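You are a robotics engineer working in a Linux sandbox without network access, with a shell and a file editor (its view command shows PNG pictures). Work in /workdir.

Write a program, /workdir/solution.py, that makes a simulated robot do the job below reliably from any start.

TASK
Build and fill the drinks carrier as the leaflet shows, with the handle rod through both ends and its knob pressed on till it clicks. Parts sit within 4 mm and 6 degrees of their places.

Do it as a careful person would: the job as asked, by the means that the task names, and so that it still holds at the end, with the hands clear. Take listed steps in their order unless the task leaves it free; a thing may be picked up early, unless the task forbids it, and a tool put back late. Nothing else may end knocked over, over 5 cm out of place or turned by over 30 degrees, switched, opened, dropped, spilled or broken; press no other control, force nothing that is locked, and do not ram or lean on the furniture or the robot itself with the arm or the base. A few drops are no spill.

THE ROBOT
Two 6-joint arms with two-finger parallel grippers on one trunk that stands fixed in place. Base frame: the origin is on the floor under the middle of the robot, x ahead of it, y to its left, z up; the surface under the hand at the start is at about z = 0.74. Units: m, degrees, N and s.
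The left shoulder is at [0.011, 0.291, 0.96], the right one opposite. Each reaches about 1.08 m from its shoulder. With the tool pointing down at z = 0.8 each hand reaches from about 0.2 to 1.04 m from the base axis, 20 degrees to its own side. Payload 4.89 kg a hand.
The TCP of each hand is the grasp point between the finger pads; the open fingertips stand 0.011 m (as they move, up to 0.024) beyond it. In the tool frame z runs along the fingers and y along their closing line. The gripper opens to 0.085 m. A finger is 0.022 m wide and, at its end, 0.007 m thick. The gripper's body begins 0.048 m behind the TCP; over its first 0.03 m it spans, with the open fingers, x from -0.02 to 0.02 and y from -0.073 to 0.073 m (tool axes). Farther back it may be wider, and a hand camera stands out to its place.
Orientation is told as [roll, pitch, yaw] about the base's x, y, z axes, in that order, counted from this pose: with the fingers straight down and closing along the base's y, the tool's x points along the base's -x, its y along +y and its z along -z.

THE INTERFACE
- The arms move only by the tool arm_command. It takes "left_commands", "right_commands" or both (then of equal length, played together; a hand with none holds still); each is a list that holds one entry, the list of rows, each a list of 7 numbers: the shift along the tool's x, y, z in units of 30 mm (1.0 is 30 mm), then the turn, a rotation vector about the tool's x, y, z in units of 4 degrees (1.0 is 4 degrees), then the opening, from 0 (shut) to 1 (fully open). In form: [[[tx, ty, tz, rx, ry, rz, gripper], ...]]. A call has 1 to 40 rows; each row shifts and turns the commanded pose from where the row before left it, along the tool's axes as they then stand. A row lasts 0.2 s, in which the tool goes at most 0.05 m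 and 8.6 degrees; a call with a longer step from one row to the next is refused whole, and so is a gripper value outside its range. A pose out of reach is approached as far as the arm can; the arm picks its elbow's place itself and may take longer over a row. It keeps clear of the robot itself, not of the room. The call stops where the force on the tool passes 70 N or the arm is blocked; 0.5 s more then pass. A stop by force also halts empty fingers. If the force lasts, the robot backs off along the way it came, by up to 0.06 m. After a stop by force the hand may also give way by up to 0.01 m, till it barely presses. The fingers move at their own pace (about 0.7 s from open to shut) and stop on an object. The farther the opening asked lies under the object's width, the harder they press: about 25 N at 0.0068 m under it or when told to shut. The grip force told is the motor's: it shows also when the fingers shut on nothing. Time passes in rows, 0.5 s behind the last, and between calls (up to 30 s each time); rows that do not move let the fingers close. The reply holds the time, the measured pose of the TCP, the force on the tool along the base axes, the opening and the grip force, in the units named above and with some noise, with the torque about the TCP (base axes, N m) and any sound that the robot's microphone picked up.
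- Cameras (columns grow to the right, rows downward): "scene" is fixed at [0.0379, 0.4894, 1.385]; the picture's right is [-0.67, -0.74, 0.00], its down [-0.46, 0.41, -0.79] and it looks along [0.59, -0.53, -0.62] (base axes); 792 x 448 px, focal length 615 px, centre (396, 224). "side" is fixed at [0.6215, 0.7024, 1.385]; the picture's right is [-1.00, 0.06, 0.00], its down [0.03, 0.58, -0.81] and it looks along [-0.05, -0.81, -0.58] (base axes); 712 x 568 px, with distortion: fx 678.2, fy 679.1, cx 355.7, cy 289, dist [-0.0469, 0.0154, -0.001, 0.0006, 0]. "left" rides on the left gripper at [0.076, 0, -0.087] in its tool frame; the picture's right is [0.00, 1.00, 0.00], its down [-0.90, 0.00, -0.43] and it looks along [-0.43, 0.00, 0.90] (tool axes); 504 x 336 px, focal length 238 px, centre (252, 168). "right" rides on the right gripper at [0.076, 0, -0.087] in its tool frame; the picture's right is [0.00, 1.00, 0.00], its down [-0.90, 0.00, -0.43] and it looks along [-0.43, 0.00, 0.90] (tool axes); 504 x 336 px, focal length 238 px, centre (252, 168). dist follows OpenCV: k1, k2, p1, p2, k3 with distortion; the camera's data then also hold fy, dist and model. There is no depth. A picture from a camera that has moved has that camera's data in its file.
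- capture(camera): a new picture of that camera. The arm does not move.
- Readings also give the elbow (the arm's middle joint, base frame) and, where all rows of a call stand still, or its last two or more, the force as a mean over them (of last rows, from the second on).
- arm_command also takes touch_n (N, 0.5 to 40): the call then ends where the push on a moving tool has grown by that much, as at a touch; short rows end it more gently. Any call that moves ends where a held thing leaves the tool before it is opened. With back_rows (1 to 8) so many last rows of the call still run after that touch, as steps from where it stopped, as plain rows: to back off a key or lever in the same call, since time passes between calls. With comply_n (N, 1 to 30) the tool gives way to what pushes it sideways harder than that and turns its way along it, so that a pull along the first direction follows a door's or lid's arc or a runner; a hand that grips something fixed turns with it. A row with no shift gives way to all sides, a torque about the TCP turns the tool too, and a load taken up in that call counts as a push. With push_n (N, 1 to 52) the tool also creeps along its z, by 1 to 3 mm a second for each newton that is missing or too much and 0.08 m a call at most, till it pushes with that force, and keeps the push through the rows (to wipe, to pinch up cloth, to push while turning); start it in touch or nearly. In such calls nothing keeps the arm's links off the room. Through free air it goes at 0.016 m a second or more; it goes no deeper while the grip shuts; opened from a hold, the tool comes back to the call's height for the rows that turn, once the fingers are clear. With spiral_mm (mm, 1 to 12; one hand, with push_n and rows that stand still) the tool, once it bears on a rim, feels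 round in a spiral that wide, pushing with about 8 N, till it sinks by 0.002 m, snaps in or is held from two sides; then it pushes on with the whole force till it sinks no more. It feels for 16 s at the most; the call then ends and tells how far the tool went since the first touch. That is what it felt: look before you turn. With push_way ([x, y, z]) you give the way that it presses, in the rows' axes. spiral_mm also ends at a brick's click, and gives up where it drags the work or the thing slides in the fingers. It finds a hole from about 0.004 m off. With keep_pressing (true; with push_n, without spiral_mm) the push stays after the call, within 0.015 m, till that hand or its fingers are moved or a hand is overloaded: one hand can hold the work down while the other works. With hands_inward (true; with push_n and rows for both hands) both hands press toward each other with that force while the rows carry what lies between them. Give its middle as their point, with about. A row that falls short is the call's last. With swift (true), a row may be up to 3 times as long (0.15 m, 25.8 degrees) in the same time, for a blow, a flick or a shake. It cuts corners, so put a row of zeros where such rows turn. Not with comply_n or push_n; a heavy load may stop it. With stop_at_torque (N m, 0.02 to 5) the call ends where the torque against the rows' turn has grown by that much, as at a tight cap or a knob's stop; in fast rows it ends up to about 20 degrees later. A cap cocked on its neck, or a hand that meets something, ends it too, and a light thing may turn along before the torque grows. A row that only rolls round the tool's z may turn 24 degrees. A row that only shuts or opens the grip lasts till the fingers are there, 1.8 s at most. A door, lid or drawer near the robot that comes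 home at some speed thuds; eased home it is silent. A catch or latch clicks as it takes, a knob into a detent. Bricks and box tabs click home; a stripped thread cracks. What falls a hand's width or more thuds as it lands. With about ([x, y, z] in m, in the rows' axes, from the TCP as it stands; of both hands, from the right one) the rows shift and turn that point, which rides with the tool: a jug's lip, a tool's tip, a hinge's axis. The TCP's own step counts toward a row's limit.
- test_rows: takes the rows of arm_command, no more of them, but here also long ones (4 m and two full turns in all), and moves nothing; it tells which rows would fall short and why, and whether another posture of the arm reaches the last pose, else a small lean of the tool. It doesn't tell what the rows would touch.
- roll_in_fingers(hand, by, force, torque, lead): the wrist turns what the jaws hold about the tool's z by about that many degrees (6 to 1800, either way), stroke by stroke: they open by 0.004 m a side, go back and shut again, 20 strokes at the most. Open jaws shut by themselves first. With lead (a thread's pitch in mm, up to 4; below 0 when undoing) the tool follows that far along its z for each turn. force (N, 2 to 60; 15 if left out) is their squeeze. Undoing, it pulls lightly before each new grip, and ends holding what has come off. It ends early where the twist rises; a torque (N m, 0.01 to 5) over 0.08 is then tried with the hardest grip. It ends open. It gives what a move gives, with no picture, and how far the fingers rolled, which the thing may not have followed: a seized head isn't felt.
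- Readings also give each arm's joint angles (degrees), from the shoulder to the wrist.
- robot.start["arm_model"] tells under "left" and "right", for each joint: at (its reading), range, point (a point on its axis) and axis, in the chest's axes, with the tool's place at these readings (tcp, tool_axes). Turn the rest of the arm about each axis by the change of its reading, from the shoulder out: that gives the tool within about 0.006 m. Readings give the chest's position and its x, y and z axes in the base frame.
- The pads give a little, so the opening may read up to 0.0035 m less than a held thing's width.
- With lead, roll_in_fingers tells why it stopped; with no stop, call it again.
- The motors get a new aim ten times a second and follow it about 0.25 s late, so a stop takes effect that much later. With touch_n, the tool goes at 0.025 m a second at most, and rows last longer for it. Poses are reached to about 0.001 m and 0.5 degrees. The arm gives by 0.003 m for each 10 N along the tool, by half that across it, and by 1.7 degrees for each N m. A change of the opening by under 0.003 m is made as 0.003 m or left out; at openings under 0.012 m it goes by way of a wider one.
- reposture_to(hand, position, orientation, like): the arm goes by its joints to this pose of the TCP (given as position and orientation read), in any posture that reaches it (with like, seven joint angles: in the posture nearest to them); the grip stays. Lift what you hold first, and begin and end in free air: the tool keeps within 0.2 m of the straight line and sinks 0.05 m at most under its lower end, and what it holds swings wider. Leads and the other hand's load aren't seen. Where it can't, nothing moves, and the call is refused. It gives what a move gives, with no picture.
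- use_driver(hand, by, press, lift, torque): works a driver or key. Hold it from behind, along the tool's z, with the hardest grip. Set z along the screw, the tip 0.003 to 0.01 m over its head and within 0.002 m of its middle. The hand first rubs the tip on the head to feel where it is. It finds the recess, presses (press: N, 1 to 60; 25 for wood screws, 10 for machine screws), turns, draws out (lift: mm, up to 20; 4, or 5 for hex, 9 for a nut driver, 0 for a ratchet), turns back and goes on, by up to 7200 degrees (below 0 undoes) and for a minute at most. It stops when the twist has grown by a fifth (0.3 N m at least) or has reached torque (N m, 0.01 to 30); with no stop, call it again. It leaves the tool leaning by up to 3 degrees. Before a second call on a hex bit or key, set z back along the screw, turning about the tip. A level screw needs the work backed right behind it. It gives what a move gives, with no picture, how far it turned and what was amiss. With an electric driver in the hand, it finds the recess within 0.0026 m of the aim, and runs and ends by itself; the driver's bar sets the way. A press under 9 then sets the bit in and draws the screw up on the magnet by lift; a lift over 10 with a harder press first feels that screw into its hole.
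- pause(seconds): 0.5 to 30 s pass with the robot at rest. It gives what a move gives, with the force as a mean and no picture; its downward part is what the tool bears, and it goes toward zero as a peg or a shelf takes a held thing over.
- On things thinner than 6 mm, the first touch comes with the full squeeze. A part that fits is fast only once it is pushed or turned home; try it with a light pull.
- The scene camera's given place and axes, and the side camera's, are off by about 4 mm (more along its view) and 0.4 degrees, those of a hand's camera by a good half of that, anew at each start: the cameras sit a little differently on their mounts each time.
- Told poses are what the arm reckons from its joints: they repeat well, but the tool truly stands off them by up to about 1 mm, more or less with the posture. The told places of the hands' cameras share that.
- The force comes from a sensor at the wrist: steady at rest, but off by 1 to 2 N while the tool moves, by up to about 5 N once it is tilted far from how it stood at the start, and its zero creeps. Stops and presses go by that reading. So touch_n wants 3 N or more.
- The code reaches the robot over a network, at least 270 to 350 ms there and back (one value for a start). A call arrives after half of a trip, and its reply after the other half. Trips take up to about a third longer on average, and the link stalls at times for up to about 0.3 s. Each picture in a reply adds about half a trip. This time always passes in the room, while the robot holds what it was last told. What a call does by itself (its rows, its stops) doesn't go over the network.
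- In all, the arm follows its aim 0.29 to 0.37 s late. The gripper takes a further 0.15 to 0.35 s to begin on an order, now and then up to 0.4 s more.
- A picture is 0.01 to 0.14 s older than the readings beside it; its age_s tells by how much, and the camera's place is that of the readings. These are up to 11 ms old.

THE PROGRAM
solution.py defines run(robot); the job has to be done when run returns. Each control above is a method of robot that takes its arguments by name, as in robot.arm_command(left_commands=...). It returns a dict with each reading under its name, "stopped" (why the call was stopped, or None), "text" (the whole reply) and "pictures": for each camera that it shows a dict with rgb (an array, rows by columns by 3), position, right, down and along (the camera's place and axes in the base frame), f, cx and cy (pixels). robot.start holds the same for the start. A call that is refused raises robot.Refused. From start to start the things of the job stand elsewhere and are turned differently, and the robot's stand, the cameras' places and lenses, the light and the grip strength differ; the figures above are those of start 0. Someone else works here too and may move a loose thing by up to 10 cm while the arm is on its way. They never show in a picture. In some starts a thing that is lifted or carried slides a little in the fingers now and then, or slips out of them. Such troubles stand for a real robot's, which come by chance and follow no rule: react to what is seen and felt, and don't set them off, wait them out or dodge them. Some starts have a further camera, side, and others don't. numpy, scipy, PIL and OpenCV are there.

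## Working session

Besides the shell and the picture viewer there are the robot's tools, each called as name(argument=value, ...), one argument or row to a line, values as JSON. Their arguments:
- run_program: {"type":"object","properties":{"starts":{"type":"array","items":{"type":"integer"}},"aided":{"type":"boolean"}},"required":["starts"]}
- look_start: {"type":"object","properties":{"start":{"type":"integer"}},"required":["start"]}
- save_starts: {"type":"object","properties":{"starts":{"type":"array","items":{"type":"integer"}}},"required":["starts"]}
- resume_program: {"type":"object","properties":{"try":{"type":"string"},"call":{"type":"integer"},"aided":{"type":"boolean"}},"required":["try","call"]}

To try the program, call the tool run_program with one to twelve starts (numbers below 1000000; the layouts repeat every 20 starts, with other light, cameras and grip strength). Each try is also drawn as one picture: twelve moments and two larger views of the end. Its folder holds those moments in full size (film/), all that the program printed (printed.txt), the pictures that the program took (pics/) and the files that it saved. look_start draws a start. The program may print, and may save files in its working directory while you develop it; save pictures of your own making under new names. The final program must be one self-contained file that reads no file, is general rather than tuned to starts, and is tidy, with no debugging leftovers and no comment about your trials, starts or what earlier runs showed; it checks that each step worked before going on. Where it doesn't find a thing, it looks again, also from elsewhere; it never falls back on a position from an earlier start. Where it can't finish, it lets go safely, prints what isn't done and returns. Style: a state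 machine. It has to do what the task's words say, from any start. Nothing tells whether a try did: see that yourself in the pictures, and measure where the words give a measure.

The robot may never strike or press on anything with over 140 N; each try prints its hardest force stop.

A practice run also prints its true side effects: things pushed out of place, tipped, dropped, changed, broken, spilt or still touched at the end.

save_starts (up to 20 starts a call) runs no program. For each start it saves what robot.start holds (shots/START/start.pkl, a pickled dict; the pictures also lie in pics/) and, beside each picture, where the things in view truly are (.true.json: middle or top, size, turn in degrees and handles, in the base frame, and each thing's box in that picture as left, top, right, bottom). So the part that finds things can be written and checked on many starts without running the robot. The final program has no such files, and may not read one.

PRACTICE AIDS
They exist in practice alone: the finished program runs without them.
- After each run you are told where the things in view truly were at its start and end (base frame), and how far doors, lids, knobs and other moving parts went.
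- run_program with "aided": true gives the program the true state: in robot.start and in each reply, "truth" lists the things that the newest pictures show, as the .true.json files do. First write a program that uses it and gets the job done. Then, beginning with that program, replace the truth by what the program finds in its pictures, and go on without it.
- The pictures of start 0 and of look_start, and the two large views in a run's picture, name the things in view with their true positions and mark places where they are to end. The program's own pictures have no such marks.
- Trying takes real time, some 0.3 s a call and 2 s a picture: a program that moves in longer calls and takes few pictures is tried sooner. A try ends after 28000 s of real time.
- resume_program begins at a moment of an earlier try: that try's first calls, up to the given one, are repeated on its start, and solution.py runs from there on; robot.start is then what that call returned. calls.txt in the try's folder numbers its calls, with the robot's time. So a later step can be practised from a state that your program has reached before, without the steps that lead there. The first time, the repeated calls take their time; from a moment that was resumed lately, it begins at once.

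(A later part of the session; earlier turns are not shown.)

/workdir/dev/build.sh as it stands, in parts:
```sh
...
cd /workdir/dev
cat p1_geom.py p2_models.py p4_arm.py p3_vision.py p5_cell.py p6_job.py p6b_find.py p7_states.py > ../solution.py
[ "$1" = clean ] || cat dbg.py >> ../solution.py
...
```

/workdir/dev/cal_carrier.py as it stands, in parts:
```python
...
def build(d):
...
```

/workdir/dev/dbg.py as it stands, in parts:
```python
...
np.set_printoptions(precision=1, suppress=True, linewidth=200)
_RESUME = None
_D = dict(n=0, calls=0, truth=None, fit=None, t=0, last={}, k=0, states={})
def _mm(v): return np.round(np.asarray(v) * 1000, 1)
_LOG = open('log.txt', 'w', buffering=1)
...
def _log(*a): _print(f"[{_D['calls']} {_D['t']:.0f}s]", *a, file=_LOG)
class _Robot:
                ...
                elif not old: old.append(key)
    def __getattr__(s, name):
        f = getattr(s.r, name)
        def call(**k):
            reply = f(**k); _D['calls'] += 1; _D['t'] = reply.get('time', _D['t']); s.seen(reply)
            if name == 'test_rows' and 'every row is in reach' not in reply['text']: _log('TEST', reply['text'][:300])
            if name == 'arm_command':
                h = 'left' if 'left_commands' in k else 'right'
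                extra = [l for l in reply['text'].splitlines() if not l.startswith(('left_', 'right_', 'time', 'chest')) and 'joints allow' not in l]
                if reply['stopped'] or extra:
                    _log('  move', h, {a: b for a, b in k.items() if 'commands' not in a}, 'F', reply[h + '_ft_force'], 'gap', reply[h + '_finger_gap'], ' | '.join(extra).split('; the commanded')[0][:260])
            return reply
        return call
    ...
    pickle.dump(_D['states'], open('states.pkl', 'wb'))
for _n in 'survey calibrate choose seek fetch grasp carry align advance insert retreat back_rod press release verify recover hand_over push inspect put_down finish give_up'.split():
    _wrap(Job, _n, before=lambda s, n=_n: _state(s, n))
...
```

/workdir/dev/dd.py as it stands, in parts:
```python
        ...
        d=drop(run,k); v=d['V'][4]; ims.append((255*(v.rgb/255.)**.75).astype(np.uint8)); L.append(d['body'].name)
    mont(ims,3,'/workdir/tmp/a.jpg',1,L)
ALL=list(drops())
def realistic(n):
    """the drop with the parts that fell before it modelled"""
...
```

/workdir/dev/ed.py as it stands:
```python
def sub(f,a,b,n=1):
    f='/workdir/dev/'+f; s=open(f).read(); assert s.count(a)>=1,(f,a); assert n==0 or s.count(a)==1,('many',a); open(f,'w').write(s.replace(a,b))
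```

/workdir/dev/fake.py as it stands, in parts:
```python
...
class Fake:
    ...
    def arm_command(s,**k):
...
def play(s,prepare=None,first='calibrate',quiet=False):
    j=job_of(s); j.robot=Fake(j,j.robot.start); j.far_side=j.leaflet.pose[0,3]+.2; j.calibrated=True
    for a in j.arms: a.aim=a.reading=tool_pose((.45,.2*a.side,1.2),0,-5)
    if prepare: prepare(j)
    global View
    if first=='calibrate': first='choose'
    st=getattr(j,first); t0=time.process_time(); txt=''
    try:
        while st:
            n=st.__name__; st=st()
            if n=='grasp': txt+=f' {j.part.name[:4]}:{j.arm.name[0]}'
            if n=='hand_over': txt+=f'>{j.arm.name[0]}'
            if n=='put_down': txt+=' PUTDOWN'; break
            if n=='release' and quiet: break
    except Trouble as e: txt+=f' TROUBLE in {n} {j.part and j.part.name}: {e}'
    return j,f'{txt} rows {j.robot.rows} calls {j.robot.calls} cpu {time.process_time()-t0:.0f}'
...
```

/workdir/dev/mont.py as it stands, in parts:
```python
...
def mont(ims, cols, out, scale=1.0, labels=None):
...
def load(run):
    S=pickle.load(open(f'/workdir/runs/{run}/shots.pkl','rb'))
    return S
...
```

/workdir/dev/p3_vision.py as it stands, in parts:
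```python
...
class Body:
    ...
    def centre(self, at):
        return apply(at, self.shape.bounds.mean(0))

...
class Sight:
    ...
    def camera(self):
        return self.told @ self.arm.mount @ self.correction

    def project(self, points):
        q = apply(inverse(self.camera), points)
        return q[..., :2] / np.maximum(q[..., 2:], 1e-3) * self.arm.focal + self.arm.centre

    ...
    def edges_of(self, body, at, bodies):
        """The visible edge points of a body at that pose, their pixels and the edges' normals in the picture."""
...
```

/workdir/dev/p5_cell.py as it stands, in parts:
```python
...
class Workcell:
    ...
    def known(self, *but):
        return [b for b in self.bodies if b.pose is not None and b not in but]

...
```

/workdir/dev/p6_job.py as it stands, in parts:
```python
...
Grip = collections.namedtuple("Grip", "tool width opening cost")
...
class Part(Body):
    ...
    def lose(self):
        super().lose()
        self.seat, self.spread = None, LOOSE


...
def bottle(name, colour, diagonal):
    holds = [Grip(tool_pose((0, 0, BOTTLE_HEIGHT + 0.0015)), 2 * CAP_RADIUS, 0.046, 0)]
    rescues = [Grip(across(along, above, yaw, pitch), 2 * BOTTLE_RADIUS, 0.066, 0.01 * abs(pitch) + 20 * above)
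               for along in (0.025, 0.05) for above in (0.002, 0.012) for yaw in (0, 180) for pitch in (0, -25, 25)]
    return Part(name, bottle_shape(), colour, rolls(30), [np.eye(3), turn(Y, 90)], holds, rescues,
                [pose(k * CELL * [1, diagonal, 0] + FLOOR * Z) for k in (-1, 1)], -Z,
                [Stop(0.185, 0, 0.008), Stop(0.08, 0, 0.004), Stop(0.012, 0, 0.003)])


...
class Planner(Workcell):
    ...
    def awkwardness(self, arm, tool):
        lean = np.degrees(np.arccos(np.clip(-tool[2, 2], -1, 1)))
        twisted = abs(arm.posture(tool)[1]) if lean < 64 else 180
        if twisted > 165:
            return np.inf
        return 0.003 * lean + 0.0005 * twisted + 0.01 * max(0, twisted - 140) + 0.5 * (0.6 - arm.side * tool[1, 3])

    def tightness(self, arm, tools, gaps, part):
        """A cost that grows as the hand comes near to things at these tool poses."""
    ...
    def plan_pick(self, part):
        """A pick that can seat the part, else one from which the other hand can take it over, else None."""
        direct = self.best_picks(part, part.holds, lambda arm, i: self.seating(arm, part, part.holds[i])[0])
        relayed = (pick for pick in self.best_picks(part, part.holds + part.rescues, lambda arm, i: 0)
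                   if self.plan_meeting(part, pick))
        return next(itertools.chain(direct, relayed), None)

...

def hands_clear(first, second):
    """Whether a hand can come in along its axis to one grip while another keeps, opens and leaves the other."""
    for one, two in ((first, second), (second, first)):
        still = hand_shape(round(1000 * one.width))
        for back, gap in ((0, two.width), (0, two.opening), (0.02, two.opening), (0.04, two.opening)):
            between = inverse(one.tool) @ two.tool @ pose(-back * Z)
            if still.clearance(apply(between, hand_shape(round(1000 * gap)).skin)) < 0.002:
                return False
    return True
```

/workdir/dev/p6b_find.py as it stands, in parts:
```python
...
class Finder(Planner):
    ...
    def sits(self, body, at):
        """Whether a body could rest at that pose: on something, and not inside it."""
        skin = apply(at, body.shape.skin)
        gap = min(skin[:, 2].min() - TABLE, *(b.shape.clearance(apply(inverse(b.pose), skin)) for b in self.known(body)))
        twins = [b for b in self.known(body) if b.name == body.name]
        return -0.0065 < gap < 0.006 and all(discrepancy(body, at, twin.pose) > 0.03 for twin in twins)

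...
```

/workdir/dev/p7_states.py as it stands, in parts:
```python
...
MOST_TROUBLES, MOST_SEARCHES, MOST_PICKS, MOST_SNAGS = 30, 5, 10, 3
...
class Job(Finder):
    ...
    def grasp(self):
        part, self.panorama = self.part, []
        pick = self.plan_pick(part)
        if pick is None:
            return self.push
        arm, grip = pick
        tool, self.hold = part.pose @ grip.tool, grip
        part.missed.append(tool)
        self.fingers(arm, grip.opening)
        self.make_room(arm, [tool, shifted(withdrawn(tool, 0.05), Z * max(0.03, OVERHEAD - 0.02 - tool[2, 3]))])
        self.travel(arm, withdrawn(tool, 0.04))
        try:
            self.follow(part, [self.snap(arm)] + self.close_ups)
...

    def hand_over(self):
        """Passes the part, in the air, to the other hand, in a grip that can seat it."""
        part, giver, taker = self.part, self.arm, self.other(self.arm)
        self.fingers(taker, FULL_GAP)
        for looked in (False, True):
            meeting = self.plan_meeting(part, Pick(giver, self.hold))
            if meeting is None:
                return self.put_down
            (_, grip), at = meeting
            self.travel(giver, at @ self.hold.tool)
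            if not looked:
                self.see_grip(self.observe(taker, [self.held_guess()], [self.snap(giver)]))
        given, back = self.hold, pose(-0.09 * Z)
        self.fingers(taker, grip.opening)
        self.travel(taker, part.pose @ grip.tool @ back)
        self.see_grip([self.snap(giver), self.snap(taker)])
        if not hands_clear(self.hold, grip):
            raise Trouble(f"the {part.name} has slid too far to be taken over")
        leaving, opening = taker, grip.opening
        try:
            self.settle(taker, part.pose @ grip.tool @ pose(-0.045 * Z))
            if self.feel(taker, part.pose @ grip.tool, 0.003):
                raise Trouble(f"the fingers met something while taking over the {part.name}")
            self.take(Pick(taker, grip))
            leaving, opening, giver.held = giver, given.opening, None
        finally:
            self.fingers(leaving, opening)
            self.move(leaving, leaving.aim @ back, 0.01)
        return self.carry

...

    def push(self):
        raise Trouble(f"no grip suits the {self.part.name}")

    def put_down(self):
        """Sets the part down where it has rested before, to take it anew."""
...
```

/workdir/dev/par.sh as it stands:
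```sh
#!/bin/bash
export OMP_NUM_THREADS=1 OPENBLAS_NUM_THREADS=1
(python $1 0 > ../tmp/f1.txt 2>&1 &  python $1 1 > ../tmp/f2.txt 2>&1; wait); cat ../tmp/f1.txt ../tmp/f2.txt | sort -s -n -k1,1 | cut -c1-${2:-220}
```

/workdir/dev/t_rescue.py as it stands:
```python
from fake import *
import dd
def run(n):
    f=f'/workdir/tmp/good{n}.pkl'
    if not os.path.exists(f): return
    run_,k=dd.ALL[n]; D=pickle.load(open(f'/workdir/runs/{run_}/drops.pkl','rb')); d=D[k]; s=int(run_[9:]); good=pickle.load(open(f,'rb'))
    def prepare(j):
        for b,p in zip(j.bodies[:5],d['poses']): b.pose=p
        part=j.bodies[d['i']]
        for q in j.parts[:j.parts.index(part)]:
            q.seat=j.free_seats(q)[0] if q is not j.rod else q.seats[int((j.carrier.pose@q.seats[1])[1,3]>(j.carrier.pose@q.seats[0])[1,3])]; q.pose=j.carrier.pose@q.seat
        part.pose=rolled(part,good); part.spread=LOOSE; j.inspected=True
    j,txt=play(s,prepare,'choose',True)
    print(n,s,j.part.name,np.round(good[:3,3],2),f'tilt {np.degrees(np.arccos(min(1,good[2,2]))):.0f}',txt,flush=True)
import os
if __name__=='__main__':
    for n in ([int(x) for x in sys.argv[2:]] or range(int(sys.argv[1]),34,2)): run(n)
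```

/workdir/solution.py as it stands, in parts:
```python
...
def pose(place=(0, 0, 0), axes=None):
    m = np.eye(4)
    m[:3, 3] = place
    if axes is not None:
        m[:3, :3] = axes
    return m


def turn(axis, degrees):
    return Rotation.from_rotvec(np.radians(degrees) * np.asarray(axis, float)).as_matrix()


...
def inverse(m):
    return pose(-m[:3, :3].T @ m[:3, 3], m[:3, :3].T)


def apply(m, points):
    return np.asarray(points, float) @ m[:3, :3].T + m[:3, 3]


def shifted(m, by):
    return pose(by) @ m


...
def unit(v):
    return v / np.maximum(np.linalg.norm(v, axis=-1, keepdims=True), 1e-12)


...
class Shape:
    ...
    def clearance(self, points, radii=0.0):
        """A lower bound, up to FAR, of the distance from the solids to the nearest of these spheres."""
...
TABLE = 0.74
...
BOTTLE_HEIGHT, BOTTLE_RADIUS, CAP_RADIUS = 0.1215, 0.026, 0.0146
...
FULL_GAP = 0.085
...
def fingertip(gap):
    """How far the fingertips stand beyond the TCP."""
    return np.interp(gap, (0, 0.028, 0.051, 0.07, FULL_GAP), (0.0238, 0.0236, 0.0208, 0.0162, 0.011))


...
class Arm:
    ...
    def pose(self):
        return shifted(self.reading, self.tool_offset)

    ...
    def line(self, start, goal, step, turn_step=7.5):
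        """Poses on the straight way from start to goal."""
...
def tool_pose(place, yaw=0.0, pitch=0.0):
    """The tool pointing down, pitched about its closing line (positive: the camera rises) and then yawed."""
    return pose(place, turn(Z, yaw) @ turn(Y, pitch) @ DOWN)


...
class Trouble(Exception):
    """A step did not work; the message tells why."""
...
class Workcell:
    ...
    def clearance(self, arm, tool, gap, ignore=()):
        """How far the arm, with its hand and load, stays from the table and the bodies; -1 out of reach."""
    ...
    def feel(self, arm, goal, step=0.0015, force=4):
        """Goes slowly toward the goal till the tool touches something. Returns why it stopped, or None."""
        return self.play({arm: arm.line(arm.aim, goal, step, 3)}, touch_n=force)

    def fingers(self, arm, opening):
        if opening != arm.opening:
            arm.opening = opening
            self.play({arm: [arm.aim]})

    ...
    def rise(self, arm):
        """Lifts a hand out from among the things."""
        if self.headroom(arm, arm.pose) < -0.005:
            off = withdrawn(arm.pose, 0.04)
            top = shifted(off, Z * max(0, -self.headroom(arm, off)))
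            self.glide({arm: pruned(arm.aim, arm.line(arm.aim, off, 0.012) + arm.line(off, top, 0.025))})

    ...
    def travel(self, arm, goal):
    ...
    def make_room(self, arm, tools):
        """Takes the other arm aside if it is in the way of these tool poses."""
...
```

```bash
cd /workdir/dev; python - <<'E'
from ed import sub
sub('fake.py',"if n=='grasp': txt","if n=='grasp' and st!=j.push: txt")
sub('fake.py',"            if n=='put_down'","            if st==j.push: txt+=' PUSH'; break\n            if n=='put_down'")
E
./par.sh t_rescue.py
```

```text
0 1 zobo bottle [0.52 0.17 0.74] tilt 1  zobo:l rows 235 calls 21 cpu 7
1 1 zobo bottle [0.52 0.17 0.74] tilt 1  zobo:l rows 236 calls 21 cpu 7
2 1 kunu bottle [ 0.53 -0.14  0.78] tilt 91  kunu:r>l rows 267 calls 30 cpu 7
3 1 kunu bottle [ 0.46 -0.24  0.75] tilt 0  kunu:r rows 216 calls 21 cpu 6
4 1 handle rod [0.43 0.41 0.76] tilt 92  hand:l rows 234 calls 25 cpu 10
5 1 end knob [ 0.51 -0.08  0.76] tilt 2  PUSH rows 25 calls 2 cpu 2
6 13 zobo bottle [0.5  0.27 0.75] tilt 0  zobo:l rows 276 calls 21 cpu 6
7 13 zobo bottle [0.52 0.39 0.75] tilt 0  zobo:l rows 250 calls 21 cpu 6
8 13 kunu bottle [ 0.5  -0.23  0.78] tilt 91  kunu:r>l rows 329 calls 32 cpu 10
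9 13 handle rod [0.43 0.33 0.76] tilt 98  hand:l>r rows 352 calls 36 cpu 15
10 13 end knob [ 0.46 -0.16  0.77] tilt 89  end :r rows 208 calls 24 cpu 19
11 16 short divider [ 0.55 -0.25  0.78] tilt 1  shor:r rows 230 calls 19 cpu 6
12 16 long divider [0.63 0.2  0.74] tilt 90  PUSH rows 22 calls 2 cpu 1
14 16 zobo bottle [0.48 0.31 0.75] tilt 1  zobo:l rows 184 calls 20 cpu 6
15 16 kunu bottle [ 0.28 -0.02  0.77] tilt 89  kunu:l>r rows 324 calls 31 cpu 9
16 16 kunu bottle [ 0.46 -0.21  0.78] tilt 91  kunu:r>l rows 402 calls 34 cpu 8
17 16 handle rod [0.61 0.24 0.76] tilt 92  hand:l rows 232 calls 24 cpu 9
18 16 end knob [ 0.34 -0.27  0.77] tilt 1  end :r>l rows 302 calls 35 cpu 12
19 7 short divider [ 0.61 -0.03  0.74] tilt 89  shor:r>l rows 295 calls 28 cpu 6
20 7 long divider [0.56 0.3  0.78] tilt 42  PUSH rows 27 calls 2 cpu 2
21 7 zobo bottle [0.43 0.05 0.77] tilt 71  PUSH rows 24 calls 2 cpu 3
22 7 zobo bottle [0.43 0.05 0.77] tilt 71  PUSH rows 28 calls 2 cpu 3
23 7 kunu bottle [ 0.45 -0.2   0.75] tilt 0  kunu:r rows 208 calls 21 cpu 7
24 7 kunu bottle [ 0.45 -0.2   0.75] tilt 0  kunu:r rows 205 calls 21 cpu 6
25 7 handle rod [0.37 0.36 0.77] tilt 90  hand:l rows 239 calls 23 cpu 20
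27 8 short divider [ 0.58 -0.17  0.78] tilt 0  shor:r rows 344 calls 22 cpu 7
28 8 long divider [0.55 0.12 0.74] tilt 90  PUSH rows 26 calls 2 cpu 1
29 8 zobo bottle [0.46 0.24 0.78] tilt 91  zobo:l>r rows 322 calls 33 cpu 8
30 8 zobo bottle [0.46 0.24 0.78] tilt 91  zobo:l>r rows 285 calls 31 cpu 8
31 8 kunu bottle [ 0.51 -0.33  0.78] tilt 91  kunu:r>l rows 280 calls 31 cpu 7
32 8 kunu bottle [ 0.49 -0.2   0.75] tilt 0  kunu:r rows 218 calls 22 cpu 7
33 8 end knob [ 0.53 -0.19  0.76] tilt 93  end :r rows 228 calls 24 cpu 30
```

```bash
cd /workdir/dev; cat > t.py <<'E'
from dd import *
ims=[];L=[]
for n in (5,12,20,21,28):
    d=realistic(n); j=d['j']; b=d['body']; at=pickle.load(open(f'/workdir/tmp/good{n}.pkl','rb'))
    v=max(d['V'],key=lambda v: len(v.edges_of(b,at,j.known())[0])/np.linalg.norm(v.camera[:3,3]-at[:3,3]))
    c=v.project(b.centre(at)); s=1.8; size=400
    M=np.array([[s,0,size/2-s*c[0]],[0,s,size/2-s*c[1]]]); im=cv2.warpAffine((255*(v.rgb/255.)**.7).astype(np.uint8),M,(size,size),flags=cv2.INTER_CUBIC)
    cv2.drawMarker(im,(200,200),(255,0,0),0,8); ims.append(im); L.append(n)
mont(ims,3,'/workdir/tmp/a.jpg',1,L)
E
python t.py
```

```text
(no output)
```

View /workdir/tmp/a.jpg

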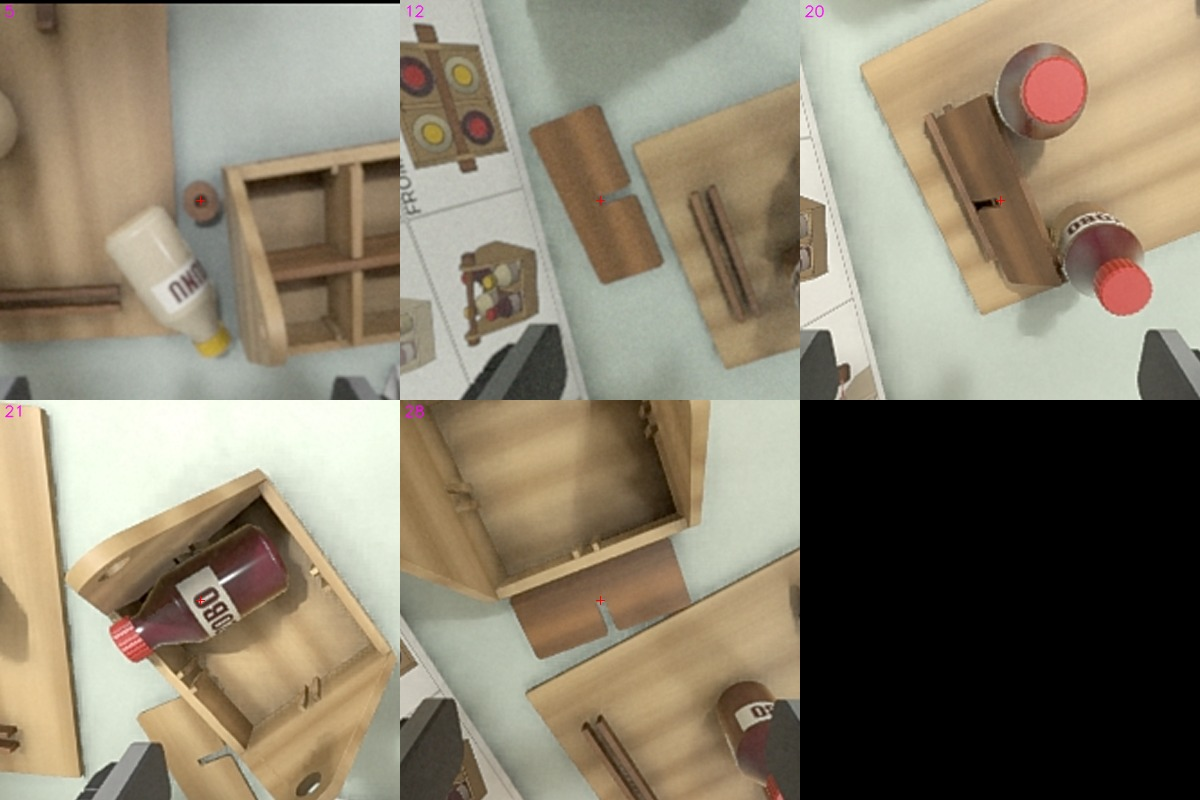

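```bash
cd /workdir/dev; python - <<'E'
from ed import sub
f='p6_job.py'
sub(f,'''    holds = [Grip(tool_pose((0, 0, BOTTLE_HEIGHT + 0.0015)), 2 * CAP_RADIUS, 0.046, 0)]''',
'''    holds = [Grip(tool_pose((0, 0, BOTTLE_HEIGHT - 0.008), 0, pitch) @ pose(-0.0095 * Z), 2 * CAP_RADIUS, 0.046, 0.06 * abs(pitch))
             for pitch in (0, -22, 22)]''')
sub(f,'''

def hands_clear(''','''
    def plan_drag(self, part):
        """An arm, a tool pose with shut fingertips on the part, and a shift to where a grip suits it; or None."""
        start, skin = part.pose, apply(part.pose, part.shape.skin)
        length = start[:3, :3] @ np.diag(np.ptp(part.shape.landmarks, axis=0))[np.ptp(part.shape.landmarks, axis=0).argmax()]
        rolls_aside = part.shape.profiles and abs(start[2, 2]) < 0.8
        tools = []
        for share, yaw, pitch in itertools.product((0.12, -0.12, 0.35, -0.35), range(0, 360, 30), (0, -20, 20)):
            spot = part.middle + share * length
            spot[2] = skin[np.linalg.norm((skin - spot)[:, :2], axis=1) < 0.012, 2].max(initial=spot[2]) + 0.0002 * abs(pitch)
            tool = tool_pose(spot, yaw, pitch) @ pose(-fingertip(0) * Z)
            tools += [(self.awkwardness(arm, tool) + abs(share) + 0.01 * abs(pitch), arm, tool) for arm in self.arms]
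        tools = [(arm, tool) for cost, arm, tool in sorted(tools, key=lambda t: t[0]) if cost < np.inf
                 and self.tightness(arm, [shifted(tool, up * Z) for up in (0, 0.03, 0.08, 0.15)], (0,), part) < np.inf]
        least = min(0.002, self.gap_round(part, shifted(start, 0.003 * Z)) - 0.001)
        for distance, angle in itertools.product((0.025, 0.045, 0.07, 0.1, 0.14), range(0, 360, 15)):
            steps = np.outer(np.arange(0.01, distance + 0.016, 0.01), turn(Z, angle) @ unit(length * [1, 1, 0] + 1e-6 * X))
            end = part.middle + steps[-1]
            if rolls_aside and 20 < angle % 180 < 160 or not (0.26 < end[0] < self.far_side and abs(end[1]) < 0.55) \\
                    or any(self.gap_round(part, shifted(start, step + 0.003 * Z)) < least for step in steps):
                continue
            try:
                part.pose = shifted(start, steps[-2])
                suited = self.plan_pick(part)
            finally:
                part.pose = start
            for arm, tool in tools if suited else ():
                if all(self.clearance(arm, shifted(tool, step), 0, [part]) > 0.002 for step in steps[::-1]):
                    return arm, tool, steps[-1]
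        return None

    def gap_round(self, body, at):
        """How far a body at that pose stays from the table and from the other bodies."""
        skin = apply(at, body.shape.skin)
        return min(skin[:, 2].min() - TABLE, *(b.shape.clearance(apply(inverse(b.pose), skin)) for b in self.known(body)))


def hands_clear(''')
sub('p6b_find.py','''        skin = apply(at, body.shape.skin)
        gap = min(skin[:, 2].min() - TABLE, *(b.shape.clearance(apply(inverse(b.pose), skin)) for b in self.known(body)))
        twins = [b for b in self.known(body) if b.name == body.name]
        return -0.0065 < gap < 0.006 and''','''        twins = [b for b in self.known(body) if b.name == body.name]
        return -0.0065 < self.gap_round(body, at) < 0.006 and''')
f='p7_states.py'
sub(f,'''
    def push(self):
        raise Trouble(f"no grip suits the {self.part.name}")
''','')
sub(f,'return self.push','return self.drag')
sub(f,'''    def hand_over(self):''','''    def drag(self):
        """Draws a part that no grip suits, under the fingertips, to where one does."""
        part, plan = self.part, self.plan_drag(self.part)
        if plan is None:
            part.lose()
            raise Trouble(f"no grip suits the {part.name}")
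        arm, tool, shift = plan
        self.fingers(arm, 0)
        self.make_room(arm, [shifted(tool, up * Z + k * shift) for up in (0, 0.15) for k in (0, 1)])
        self.travel(arm, shifted(tool, 0.03 * Z))
        if self.feel(arm, shifted(tool, -0.008 * Z), 0.002, 3):
            self.play({arm: [arm.aim] * 4 + arm.line(arm.aim, shifted(arm.aim, shift), 0.005)}, push_n=5)
            arm.aim, part.pose = arm.pose, shifted(part.pose, shift)
        part.lose()
        self.rise(arm)
        return self.survey

    def hand_over(self):''')
sub('dbg.py',"hand_over push inspect","hand_over drag inspect")
sub('fake.py',"st!=j.push","st!=j.drag")
sub('fake.py',"if st==j.push: txt+=' PUSH'; break","""if st==j.drag:
                p=j.plan_drag(j.part); txt+=f' DRAG {p and (p[0].name,p[2])}'
                if not p: break
                j.part.pose=shifted(j.part.pose,p[2]); st=j.choose""")
sub('dbg.py','''            reply = f(**k); _D['calls'] += 1;''','''            k = s.inject(k) if name == 'arm_command' else k
            reply = f(**k); _D['calls'] += 1;''')
sub('dbg.py','''    def __getattr__(s, name):''','''    def inject(s, k):
        j = _D.get('job'); arm = j and j.arm
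        if not _INJECT or not arm or not arm.held or arm.name + '_commands' not in k or j.stage is not None or sys._getframe(4).f_code.co_name not in ('move', 'travel'): return k
        part = arm.held; rng = np.random.default_rng()
        if not hasattr(part, '_left'):
            part._left = rng.choice([rng.integers(2, 6), rng.integers(6, 10), rng.integers(10, 24)]) if rng.random() < _INJECT.get(part.name.split()[-1], 0) else 1e9
        rows = k[arm.name + '_commands'][0]
        if part._left >= len(rows): part._left -= len(rows); return k
        n = int(part._left); part._left = 1e9; o = min(1, (j.hold.width + .012) / FULL_GAP); still = [0] * 6
        s.r.arm_command(**{arm.name + '_commands': [(rows[:max(0, n - 2)] + [r[:6] + [o] for r in rows[max(0, n - 2):n + 1]] + [still + [o]] * 2)[:40]]}); _D['calls'] += 1
        _log('PRINT INJECTED', part.name, n); s.stop = arm
        return {arm.name + '_commands': [[still + [0]]]}
    def __getattr__(s, name):''')
sub('dbg.py','''            if name == 'test_rows' and''','''            if s.__dict__.pop('stop', None): reply = {**reply, 'stopped': 'injected'}
            if name == 'test_rows' and''')
sub('dbg.py','_RESUME = None\n','_RESUME = None\n_INJECT = None\n')
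E
cat > inject.sh <<'E'
#!/bin/bash
# inject.sh "dict(divider=1,bottle=.5,rod=1,knob=1)"
cd /workdir/dev; ./build.sh; rm -f ../log.txt; sed -i "s/^_INJECT = None/_INJECT = $1; MOST_TROUBLES = 60/" ../solution.py
E
chmod +x inject.sh; python t_rescue.py 0 5 12 20 21 28
```

```text
5 1 end knob [ 0.51 -0.08  0.76] tilt 2  DRAG ('right', array([-0.06, -0.  ,  0.  ])) end :r>l rows 358 calls 38 cpu 20
12 16 long divider [0.63 0.2  0.74] tilt 90  DRAG None rows 22 calls 2 cpu 9
20 7 long divider [0.56 0.3  0.78] tilt 42  DRAG ('left', array([-0.  ,  0.04,  0.  ])) long:l>r rows 428 calls 36 cpu 12
21 7 zobo bottle [0.43 0.05 0.77] tilt 71  DRAG ('right', array([ 0.02, -0.04,  0.  ])) zobo:r rows 256 calls 23 cpu 10
28 8 long divider [0.55 0.12 0.74] tilt 90  DRAG None rows 26 calls 2 cpu 11
```

```bash
cd /workdir; ls; ls dev; wc -l dev/p*.py; cat dev/build.sh
```

```text
dev
pics
runs
shots
solution.py
start0
tmp
base.py
build.sh
cal.py
cal_carrier.py
cal_lathe.py
cal_parts.py
cal_parts2.py
dbg.py
dd.py
drops.py
ed.py
ev.sh
f20.sh
fake.py
inject.sh
leaf.py
lib0.py
mont.py
off.py
old_p6.py
p1_geom.py
p2_models.py
p3_vision.py
p4_arm.py
p5_cell.py
p6_job.py
p6b_find.py
p7_states.py
par.sh
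resume.py
show.py
stats.py
t.py
t_cal.py
t_drop.py
t_plan.py
t_rescue.py
t_route.py
t_survey.py
tmpmod.py
v2
  226 dev/p1_geom.py
  151 dev/p2_models.py
  346 dev/p3_vision.py
  113 dev/p4_arm.py
  249 dev/p5_cell.py
  273 dev/p6_job.py
  144 dev/p6b_find.py
  447 dev/p7_states.py
 1949 total
#!/bin/bash
cd /workdir/dev
cat p1_geom.py p2_models.py p4_arm.py p3_vision.py p5_cell.py p6_job.py p6b_find.py p7_states.py > ../solution.py
[ "$1" = clean ] || cat dbg.py >> ../solution.py
cd ..; python -c "import solution"; rm -rf __pycache__
```

```bash
cd /workdir/dev; cat p1_geom.py p2_models.py
```

```text
import bisect
import collections
import contextlib
import functools
import itertools

import cv2
import numpy as np
from scipy.spatial import ConvexHull
from scipy.spatial.transform import Rotation

X, Y, Z = np.eye(3)
DOWN = np.diag([-1.0, 1.0, -1.0])
FAR = 0.06


# ---------------------------------------------------------------- poses (4 x 4 matrices)

def pose(place=(0, 0, 0), axes=None):
    m = np.eye(4)
    m[:3, 3] = place
    if axes is not None:
        m[:3, :3] = axes
    return m


def turn(axis, degrees):
    return Rotation.from_rotvec(np.radians(degrees) * np.asarray(axis, float)).as_matrix()


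def spin(axis, degrees):
    return pose(axes=turn(axis, degrees))


def inverse(m):
    return pose(-m[:3, :3].T @ m[:3, 3], m[:3, :3].T)


def apply(m, points):
    return np.asarray(points, float) @ m[:3, :3].T + m[:3, 3]


def shifted(m, by):
    return pose(by) @ m


def twist(six):
    return pose(six[:3], Rotation.from_rotvec(six[3:]).as_matrix())


def difference(a, b):
    """The shift and rotation vector, in a's axes, that lead from pose a to pose b."""
    m = inverse(a) @ b
    return np.concatenate([m[:3, 3], Rotation.from_matrix(m[:3, :3]).as_rotvec()])


def apart(a, b):
    """Distance (m) and angle (degrees) between two poses."""
    d = difference(a, b)
    return np.linalg.norm(d[:3]), np.degrees(np.linalg.norm(d[3:]))


def unit(v):
    return v / np.maximum(np.linalg.norm(v, axis=-1, keepdims=True), 1e-12)


def heading(v):
    return np.degrees(np.arctan2(v[1], v[0]))


def wrap(degrees):
    return (degrees + 180.0) % 360.0 - 180.0


def upright(x, y, z, yaw):
    return pose((x, y, z), turn(Z, yaw))


def slid(old, new, normal):
    """The pose nearest to `new` that `old` can come to by sliding on a plane with that normal."""
    angle, shift = Rotation.from_matrix(new[:3, :3] @ old[:3, :3].T).as_rotvec(degrees=True) @ normal, (new - old)[:3, 3]
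    return pose(old[:3, 3] + shift - (shift @ normal) * normal, turn(normal, angle) @ old[:3, :3])


def lying(x, y, z, yaw):
    """A pose whose z axis is level and heads for yaw."""
    return upright(x, y, z, yaw) @ spin(Y, 90)


# ---------------------------------------------------------------- shapes

def corners(xs, ys, zs):
    return np.array(list(itertools.product(xs, ys, zs)), float)


def ring(radius, z, count=12):
    a = (np.arange(count) + 0.5) * 2 * np.pi / count
    return np.stack([radius * np.cos(a), radius * np.sin(a), np.full(count, z)], 1)


class Shape:
    """Convex solids for hiding and clearance, the edges that a picture shows, and marks that show the colour."""

    def __init__(self, spacing=0.003):
        self.spacing = spacing
        self.solids, self.hulls, self.profiles = [], [], []
        self.points, self.tangents = np.zeros((0, 3)), np.zeros((0, 3))
        self.marks = np.zeros((0, 3))

    def solid(self, vertices):
        hull = ConvexHull(vertices)
        self.hulls.append(hull)
        self.solids.append(np.unique(np.round(hull.equations, 6), axis=0))

    def edge(self, *chain):
        chain = np.array(chain, float)
        run = np.concatenate([[0], np.cumsum(np.linalg.norm(np.diff(chain, axis=0), axis=1))])
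        count = max(1, int(run[-1] / self.spacing))
        at = (np.arange(count) + 0.5) * run[-1] / count
        piece = np.searchsorted(run, at) - 1
        along = unit(chain[piece + 1] - chain[piece])
        self.points = np.vstack([self.points, chain[piece] + along * (at - run[piece])[:, None]])
        self.tangents = np.vstack([self.tangents, along])

    def box(self, xs, ys, zs, edges=True):
        c = corners(xs, ys, zs)
        self.solid(c)
        if edges:
            for i, bit in itertools.product(range(8), (1, 2, 4)):
                if not i & bit:
                    self.edge(c[i], c[i | bit])

    def lathe(self, profile):
        """A convex body of revolution about z, from (z, radius) pairs with z rising."""
        self.solid(np.vstack([ring(r, z, 16) for z, r in profile]))
        self.profiles.append(np.array(profile, float))

    def circle(self, z, radius):
        points = ring(radius, z, 32)
        self.edge(*points, points[0])

    def outline(self, eye):
        """Points and tangents of all edges as seen from eye; hidden ones are still among them."""
        points, tangents = [self.points], [self.tangents]
        reach, bearing = max(np.hypot(eye[0], eye[1]), 1e-9), np.arctan2(eye[1], eye[0])
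        for profile in self.profiles:
            slopes = np.diff(profile[:, 1]) / np.diff(profile[:, 0])
            for (z0, r0), (z1, r1), slope in zip(profile, profile[1:], slopes):
                cosine = (r0 + slope * (eye[2] - z0)) / reach
                count = int((z1 - z0) / self.spacing + 0.5)
                if abs(cosine) < 1 and count:
                    for a in bearing + np.array([-1, 1]) * np.arccos(cosine):
                        ends = np.array([[r * np.cos(a), r * np.sin(a), z] for z, r in ((z0, r0), (z1, r1))])
                        points.append(ends[0] + np.outer((np.arange(count) + 0.5) / count, ends[1] - ends[0]))
                        tangents.append(np.tile(unit(ends[1] - ends[0]), (count, 1)))
            for i, (z, r) in enumerate(profile):
                rim = ring(r, z, max(8, int(2 * np.pi * r / self.spacing)))
                out, sight = rim * [1, 1, 0] / r, eye - rim
                below = -sight[:, 2] if i == 0 else (sight * (out - slopes[i - 1] * Z)).sum(1)
                above = sight[:, 2] if i == len(slopes) else (sight * (out - slopes[i] * Z)).sum(1)
                sharp = (i == 0 and abs(slopes[0]) < 0.4) or (i == len(slopes) and abs(slopes[-1]) < 0.4)
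                seen = ((below > 0) | (above > 0)) if sharp else ((below > 0) != (above > 0))
                points.append(rim[seen])
                tangents.append(np.cross(Z, out[seen]))
        return np.vstack(points), np.vstack(tangents)

    def hides(self, eye, points, grown):
        """Which of the points the solids, grown by that much, hide from eye."""
        hidden = np.zeros(len(points), bool)
        rays = points - eye
        for planes in self.solids:
            start = planes[:, :3] @ eye + planes[:, 3] - grown
            rate = rays @ planes[:, :3].T
            t = -start / np.where(np.abs(rate) < 1e-12, 1e-12, rate)
            enter = np.where(rate < -1e-12, t, 0).max(1)
            leave = np.where(rate >= -1e-12, t, 1).min(1)
            hidden |= np.maximum(enter, 0) < np.minimum(leave, 1)
        return hidden

    def clearance(self, points, radii=0.0):
        """A lower bound, up to FAR, of the distance from the solids to the nearest of these spheres."""
        radii = np.broadcast_to(radii, len(points))
        near = np.maximum(self.bounds[0] - points, points - self.bounds[1]).max(1) - radii < FAR
        if not near.any():
            return FAR
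        points, radii = points[near], radii[near]
        return min(FAR, *(((points @ p[:, :3].T + p[:, 3]).max(1) - radii).min() for p in self.solids))

    def vertices(self):
        return np.vstack([hull.points[hull.vertices] for hull in self.hulls])

    def bounds(self):
        return np.array([self.vertices.min(0), self.vertices.max(0)])

    def landmarks(self):
        """Points that pin a pose down, but for the spin of a round shape."""
        return self.bounds * Z if self.profiles else corners(*self.bounds.T)[[0, 3, 5, 6]]

    def aspects(self):
        """Directions all round and, for each, some of the edge points that show from there, with their tangents."""
        heights, bearings = np.linspace(-0.995, 0.995, 200), 2.39996 * np.arange(200)
        widths = np.sqrt(1 - heights ** 2)
        directions = np.column_stack([widths * np.cos(bearings), widths * np.sin(bearings), heights])
        found = []
        for eye in self.bounds.mean(0) + 0.42 * directions:
            points, tangents = self.outline(eye)
            shown = np.flatnonzero(~self.hides(eye, points, -0.0004) & (np.abs((tangents * unit(eye - points)).sum(1)) < 0.93))
            some = shown[np.linspace(0, len(shown) - 1, 47 if np.ptp(self.bounds) < 0.2 else 101).astype(int)]
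            found.append((points[some], tangents[some]))
        return directions, *np.array(found, np.float32).transpose(1, 0, 3, 2)

    def skin(self):
        """Points some 7 mm apart on the solids' surfaces."""
        found = [self.vertices]
        for hull in self.hulls:
            for a, b, c in hull.points[hull.simplices]:
                n = int(max(np.linalg.norm(b - a), np.linalg.norm(c - a), np.linalg.norm(c - b)) / 0.007) + 1
                i, j = np.triu_indices(n + 1)
                found.append(a + np.outer(i / n, b - a) + np.outer(1 - j / n, c - a))
        found = np.vstack(found)
        return found[np.unique(np.round(found / 0.006), axis=0, return_index=True)[1]]


# ---------------------------------------------------------------- the things of the job

TABLE = 0.74
BOARD_TOP = 0.009
HALF_LENGTH, HALF_WIDTH, WALL, RIM, FLOOR = 0.079, 0.073, 0.008, 0.05, 0.008
HOLE_HEIGHT, HOLE_RADIUS, CREST_RADIUS = 0.1503, 0.0087, 0.0188
CELL = np.array([0.037, 0.034, 0.0])
DIVIDER_HEIGHT, DIVIDER_THICKNESS = 0.06, 0.006
BOTTLE_HEIGHT, BOTTLE_RADIUS, CAP_RADIUS = 0.1215, 0.026, 0.0146
SHAFT, PEG, HEAD, KNOB, KNOB_RADIUS = 0.16, 0.012, 0.018, 0.022, 0.014


def carrier_shape():
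    """x runs along the rod; the origin is in the middle of the underside."""
    s = Shape(0.004)
    outer_x, outer_y = HALF_LENGTH - 0.0003, HALF_WIDTH - 0.0003
    inner_x, inner_y = HALF_LENGTH - WALL, HALF_WIDTH - WALL
    rise = HOLE_HEIGHT - RIM
    first = np.arccos(CREST_RADIUS / np.hypot(outer_y, rise)) - np.arctan2(rise, outer_y)
    arc = np.linspace(first, np.pi - first, 13)
    crest = list(zip(CREST_RADIUS * np.cos(arc), HOLE_HEIGHT + CREST_RADIUS * np.sin(arc)))
    gable = [(outer_y, 0), (outer_y, RIM)] + crest + [(-outer_y, RIM), (-outer_y, 0)]
    s.box((-inner_x, inner_x), (-inner_y, inner_y), (0, FLOOR), edges=False)
    for k in (-1, 1):
        s.solid([(k * x, y, z) for x in (inner_x, outer_x) for y, z in gable])
        s.box((-inner_x, inner_x), (k * inner_y, k * outer_y), (0, RIM), edges=False)
        s.edge(*[(k * outer_x, y, z) for y, z in gable + gable[:1]])
        s.edge(*[(k * inner_x, y, z) for y, z in gable[1:-1]])
        s.edge((k * inner_x, -inner_y, FLOOR), (k * inner_x, inner_y, FLOOR))
        for y, z in ((outer_y, 0), (outer_y, RIM), (inner_y, RIM), (inner_y, FLOOR)):
            s.edge((-inner_x, k * y, z), (inner_x, k * y, z))
        for x in (inner_x, outer_x):
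            hole = [(k * x, y, HOLE_HEIGHT + z) for y, z, _ in ring(HOLE_RADIUS, 0, 32)]
            s.edge(*hole, hole[0])
    s.marks = np.vstack([corners((-0.066, 0.066), (-0.06, 0.06), (0.01, 0.042)),
                         corners((-0.075, 0.075), (-0.008, 0.008), (0.1, 0.13))])
    return s


def board_shape(cradles, inner, height):
    """A board with the divider's stand at +x and cradles, at the given y, at -x."""
    s = Shape(0.005)
    s.box((-0.1498, 0.1498), (-0.1098, 0.1098), (0, BOARD_TOP))
    for k in (-1, 1):
        s.box((0.11 + k * 0.0035, 0.11 + k * 0.0102), (-0.06, 0.06), (BOARD_TOP, 0.021))
        for y in cradles:
            s.box((k * inner - 0.1, k * (inner + 0.004) - 0.1), (y - 0.006, y + 0.006), (BOARD_TOP, height))
    s.marks = corners((-0.138, -0.07, 0.07, 0.138), (-0.098, -0.04, 0.04, 0.098), (BOARD_TOP,))
    return s


def divider_shape(half, slot_side):
    """x runs along the plate, z up; the slot opens upward (+1) or downward (-1)."""
    s = Shape(0.003)
    h, t, slot = DIVIDER_HEIGHT / 2, DIVIDER_THICKNESS / 2, 0.0036
    s.box((-half, half), (-t, t), (0, -slot_side * h), edges=False)
    for k in (-1, 1):
        s.box((k * slot, k * half), (-t, t), (-h, h), edges=False)
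        s.edge((k * half, -t, h), (k * half, t, h))
        for y in (-t, t):
            s.edge((k * half, y, h), (k * half, y, 0.004 - h))
            s.edge((k * slot, y, 0), (k * slot, y, slot_side * (h - 0.004)))
            s.edge((k * 0.006, y, h), (k * half, y, h))
            s.edge((k * 0.006, y, -h), (k * (half - 0.004), y, -h))
    s.marks = corners((0.008 - half, -0.02, 0.02, half - 0.008), (0,), (-0.022, 0, 0.022))
    return s


def bottle_shape():
    s = Shape(0.003)
    s.lathe([(0, 0.019), (0.006, BOTTLE_RADIUS), (0.073, BOTTLE_RADIUS), (0.1, 0.0119)])
    s.lathe([(0.1062, CAP_RADIUS), (0.1198, CAP_RADIUS), (BOTTLE_HEIGHT, 0.0134)])
    s.marks = np.vstack([ring(0.009, 0.118, 4), ring(0.009, 0.111, 4)])
    return s


def rod_shape():
    """z runs from the head's inner face to the peg."""
    s = Shape(0.003)
    s.lathe([(-HEAD, 0.0108), (0.003 - HEAD, 0.0138), (0, 0.0138)])
    s.lathe([(0, 0.008), (SHAFT - 0.0025, 0.008), (SHAFT, 0.0063)])
    s.lathe([(SHAFT, 0.005), (SHAFT + PEG - 0.003, 0.005), (SHAFT + PEG, 0.0032)])
    s.marks = np.linspace((0, 0, -0.012), (0, 0, SHAFT), 10)
    return s


def knob_shape():
    """z points out of the bore; the origin is in its mouth."""
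    s = Shape(0.002)
    s.lathe([(-KNOB, 0.0108), (0.003 - KNOB, 0.0138), (0, 0.0138)])
    s.circle(0, 0.0054)
    s.marks = ring(0.007, -KNOB / 2, 6)
    return s


def leaflet_shape():
    """The sheet leans back, toward +x, from its lower edge on the y axis; it has three rows of three drawings."""
    s = Shape(0.012)
    at = lambda y, up: np.array([0.5 * up, y, 0.866 * up])
    sheet = [at(-0.21, 0), at(0.21, 0), at(0.21, 0.306), at(-0.21, 0.306)]
    s.solid(sheet + [(0.193, -0.21, 0), (0.193, 0.21, 0)])
    s.edge(*sheet, sheet[0])
    s.marks = np.array([at(y + dy, up + dup) for y in (-0.135, 0, 0.135) for up in (0.052, 0.137, 0.222)
                        for dy, dup in ((-0.012, -0.01), (0.012, -0.01), (0, 0.008))])
    return s


def trunk_shape():
    s = Shape()
    s.box((-0.2, 0.2), (-0.56, 0.56), (0.6, 0.8), edges=False)
    for y in (-0.291, 0.291):
        s.solid(np.vstack([ring(0.08, z) for z in (0.8, 1.04)]) + [0.011, y, 0])
    return s


# ---------------------------------------------------------------- the hand

FULL_GAP = 0.085
CAMERA = pose((0.0756, 0, -0.0868), np.stack([Y, unit(np.array([-0.9028, 0, -0.43])),
                                              unit(np.array([-0.43, 0, 0.9028]))], 1))


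def fingertip(gap):
    """How far the fingertips stand beyond the TCP."""
    return np.interp(gap, (0, 0.028, 0.051, 0.07, FULL_GAP), (0.0238, 0.0236, 0.0208, 0.0162, 0.011))


@functools.cache
def hand_shape(gap_mm, with_camera=True):
    s = Shape()
    half, tip = gap_mm / 2000, fingertip(gap_mm / 1000)
    knuckle_y = np.interp(half, (0.002, 0.014, 0.0425), (0.0635, 0.067, 0.072))
    knuckle_z = np.interp(half, (0.002, 0.014, 0.0425), (-0.064, -0.069, -0.088))
    for k in (-1, 1):
        s.solid(np.vstack([corners((-0.011, 0.011), (k * half, k * (half + 0.007)), (tip - 0.038, tip)),
                           corners((-0.008, 0.008), (k * (half + 0.013),), (tip - 0.038, tip - 0.006))]))
        outer = [(half, tip - 0.038), (half + 0.031, tip - 0.043), (knuckle_y, knuckle_z + 0.004),
                 (knuckle_y - 0.003, knuckle_z - 0.005), (0.04, -0.088), (0.008, -0.08)]
        s.solid([(x, k * y, z) for x in (-0.014, 0.014) for y, z in outer])
        inner = [(half + 0.001, tip - 0.039), (half + 0.013, tip - 0.039), (0.02, -0.084), (0.007, -0.078)]
        s.solid([(x, k * y, z) for x in (-0.0195, 0.0195) for y, z in inner])
    s.solid([(x, k * y, z) for x in (-0.016, 0.016) for k in (-1, 1)
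             for y, z in ((0.022, -0.048), (0.042, -0.08), (0.038, -0.104))])
    s.solid(np.vstack([ring(0.039, -0.102), ring(0.039, -0.2)]))
    s.box((-0.056, -0.03), (-0.018, 0.018), (-0.121, -0.082), edges=False)
    if with_camera:
        s.solid(apply(CAMERA, corners((-0.016, 0.016), (-0.015, 0.015), (-0.024, 0.001))))
        s.solid(apply(CAMERA, corners((-0.006, 0.006), (0, 0.06), (-0.024, -0.012))))
    return s
```

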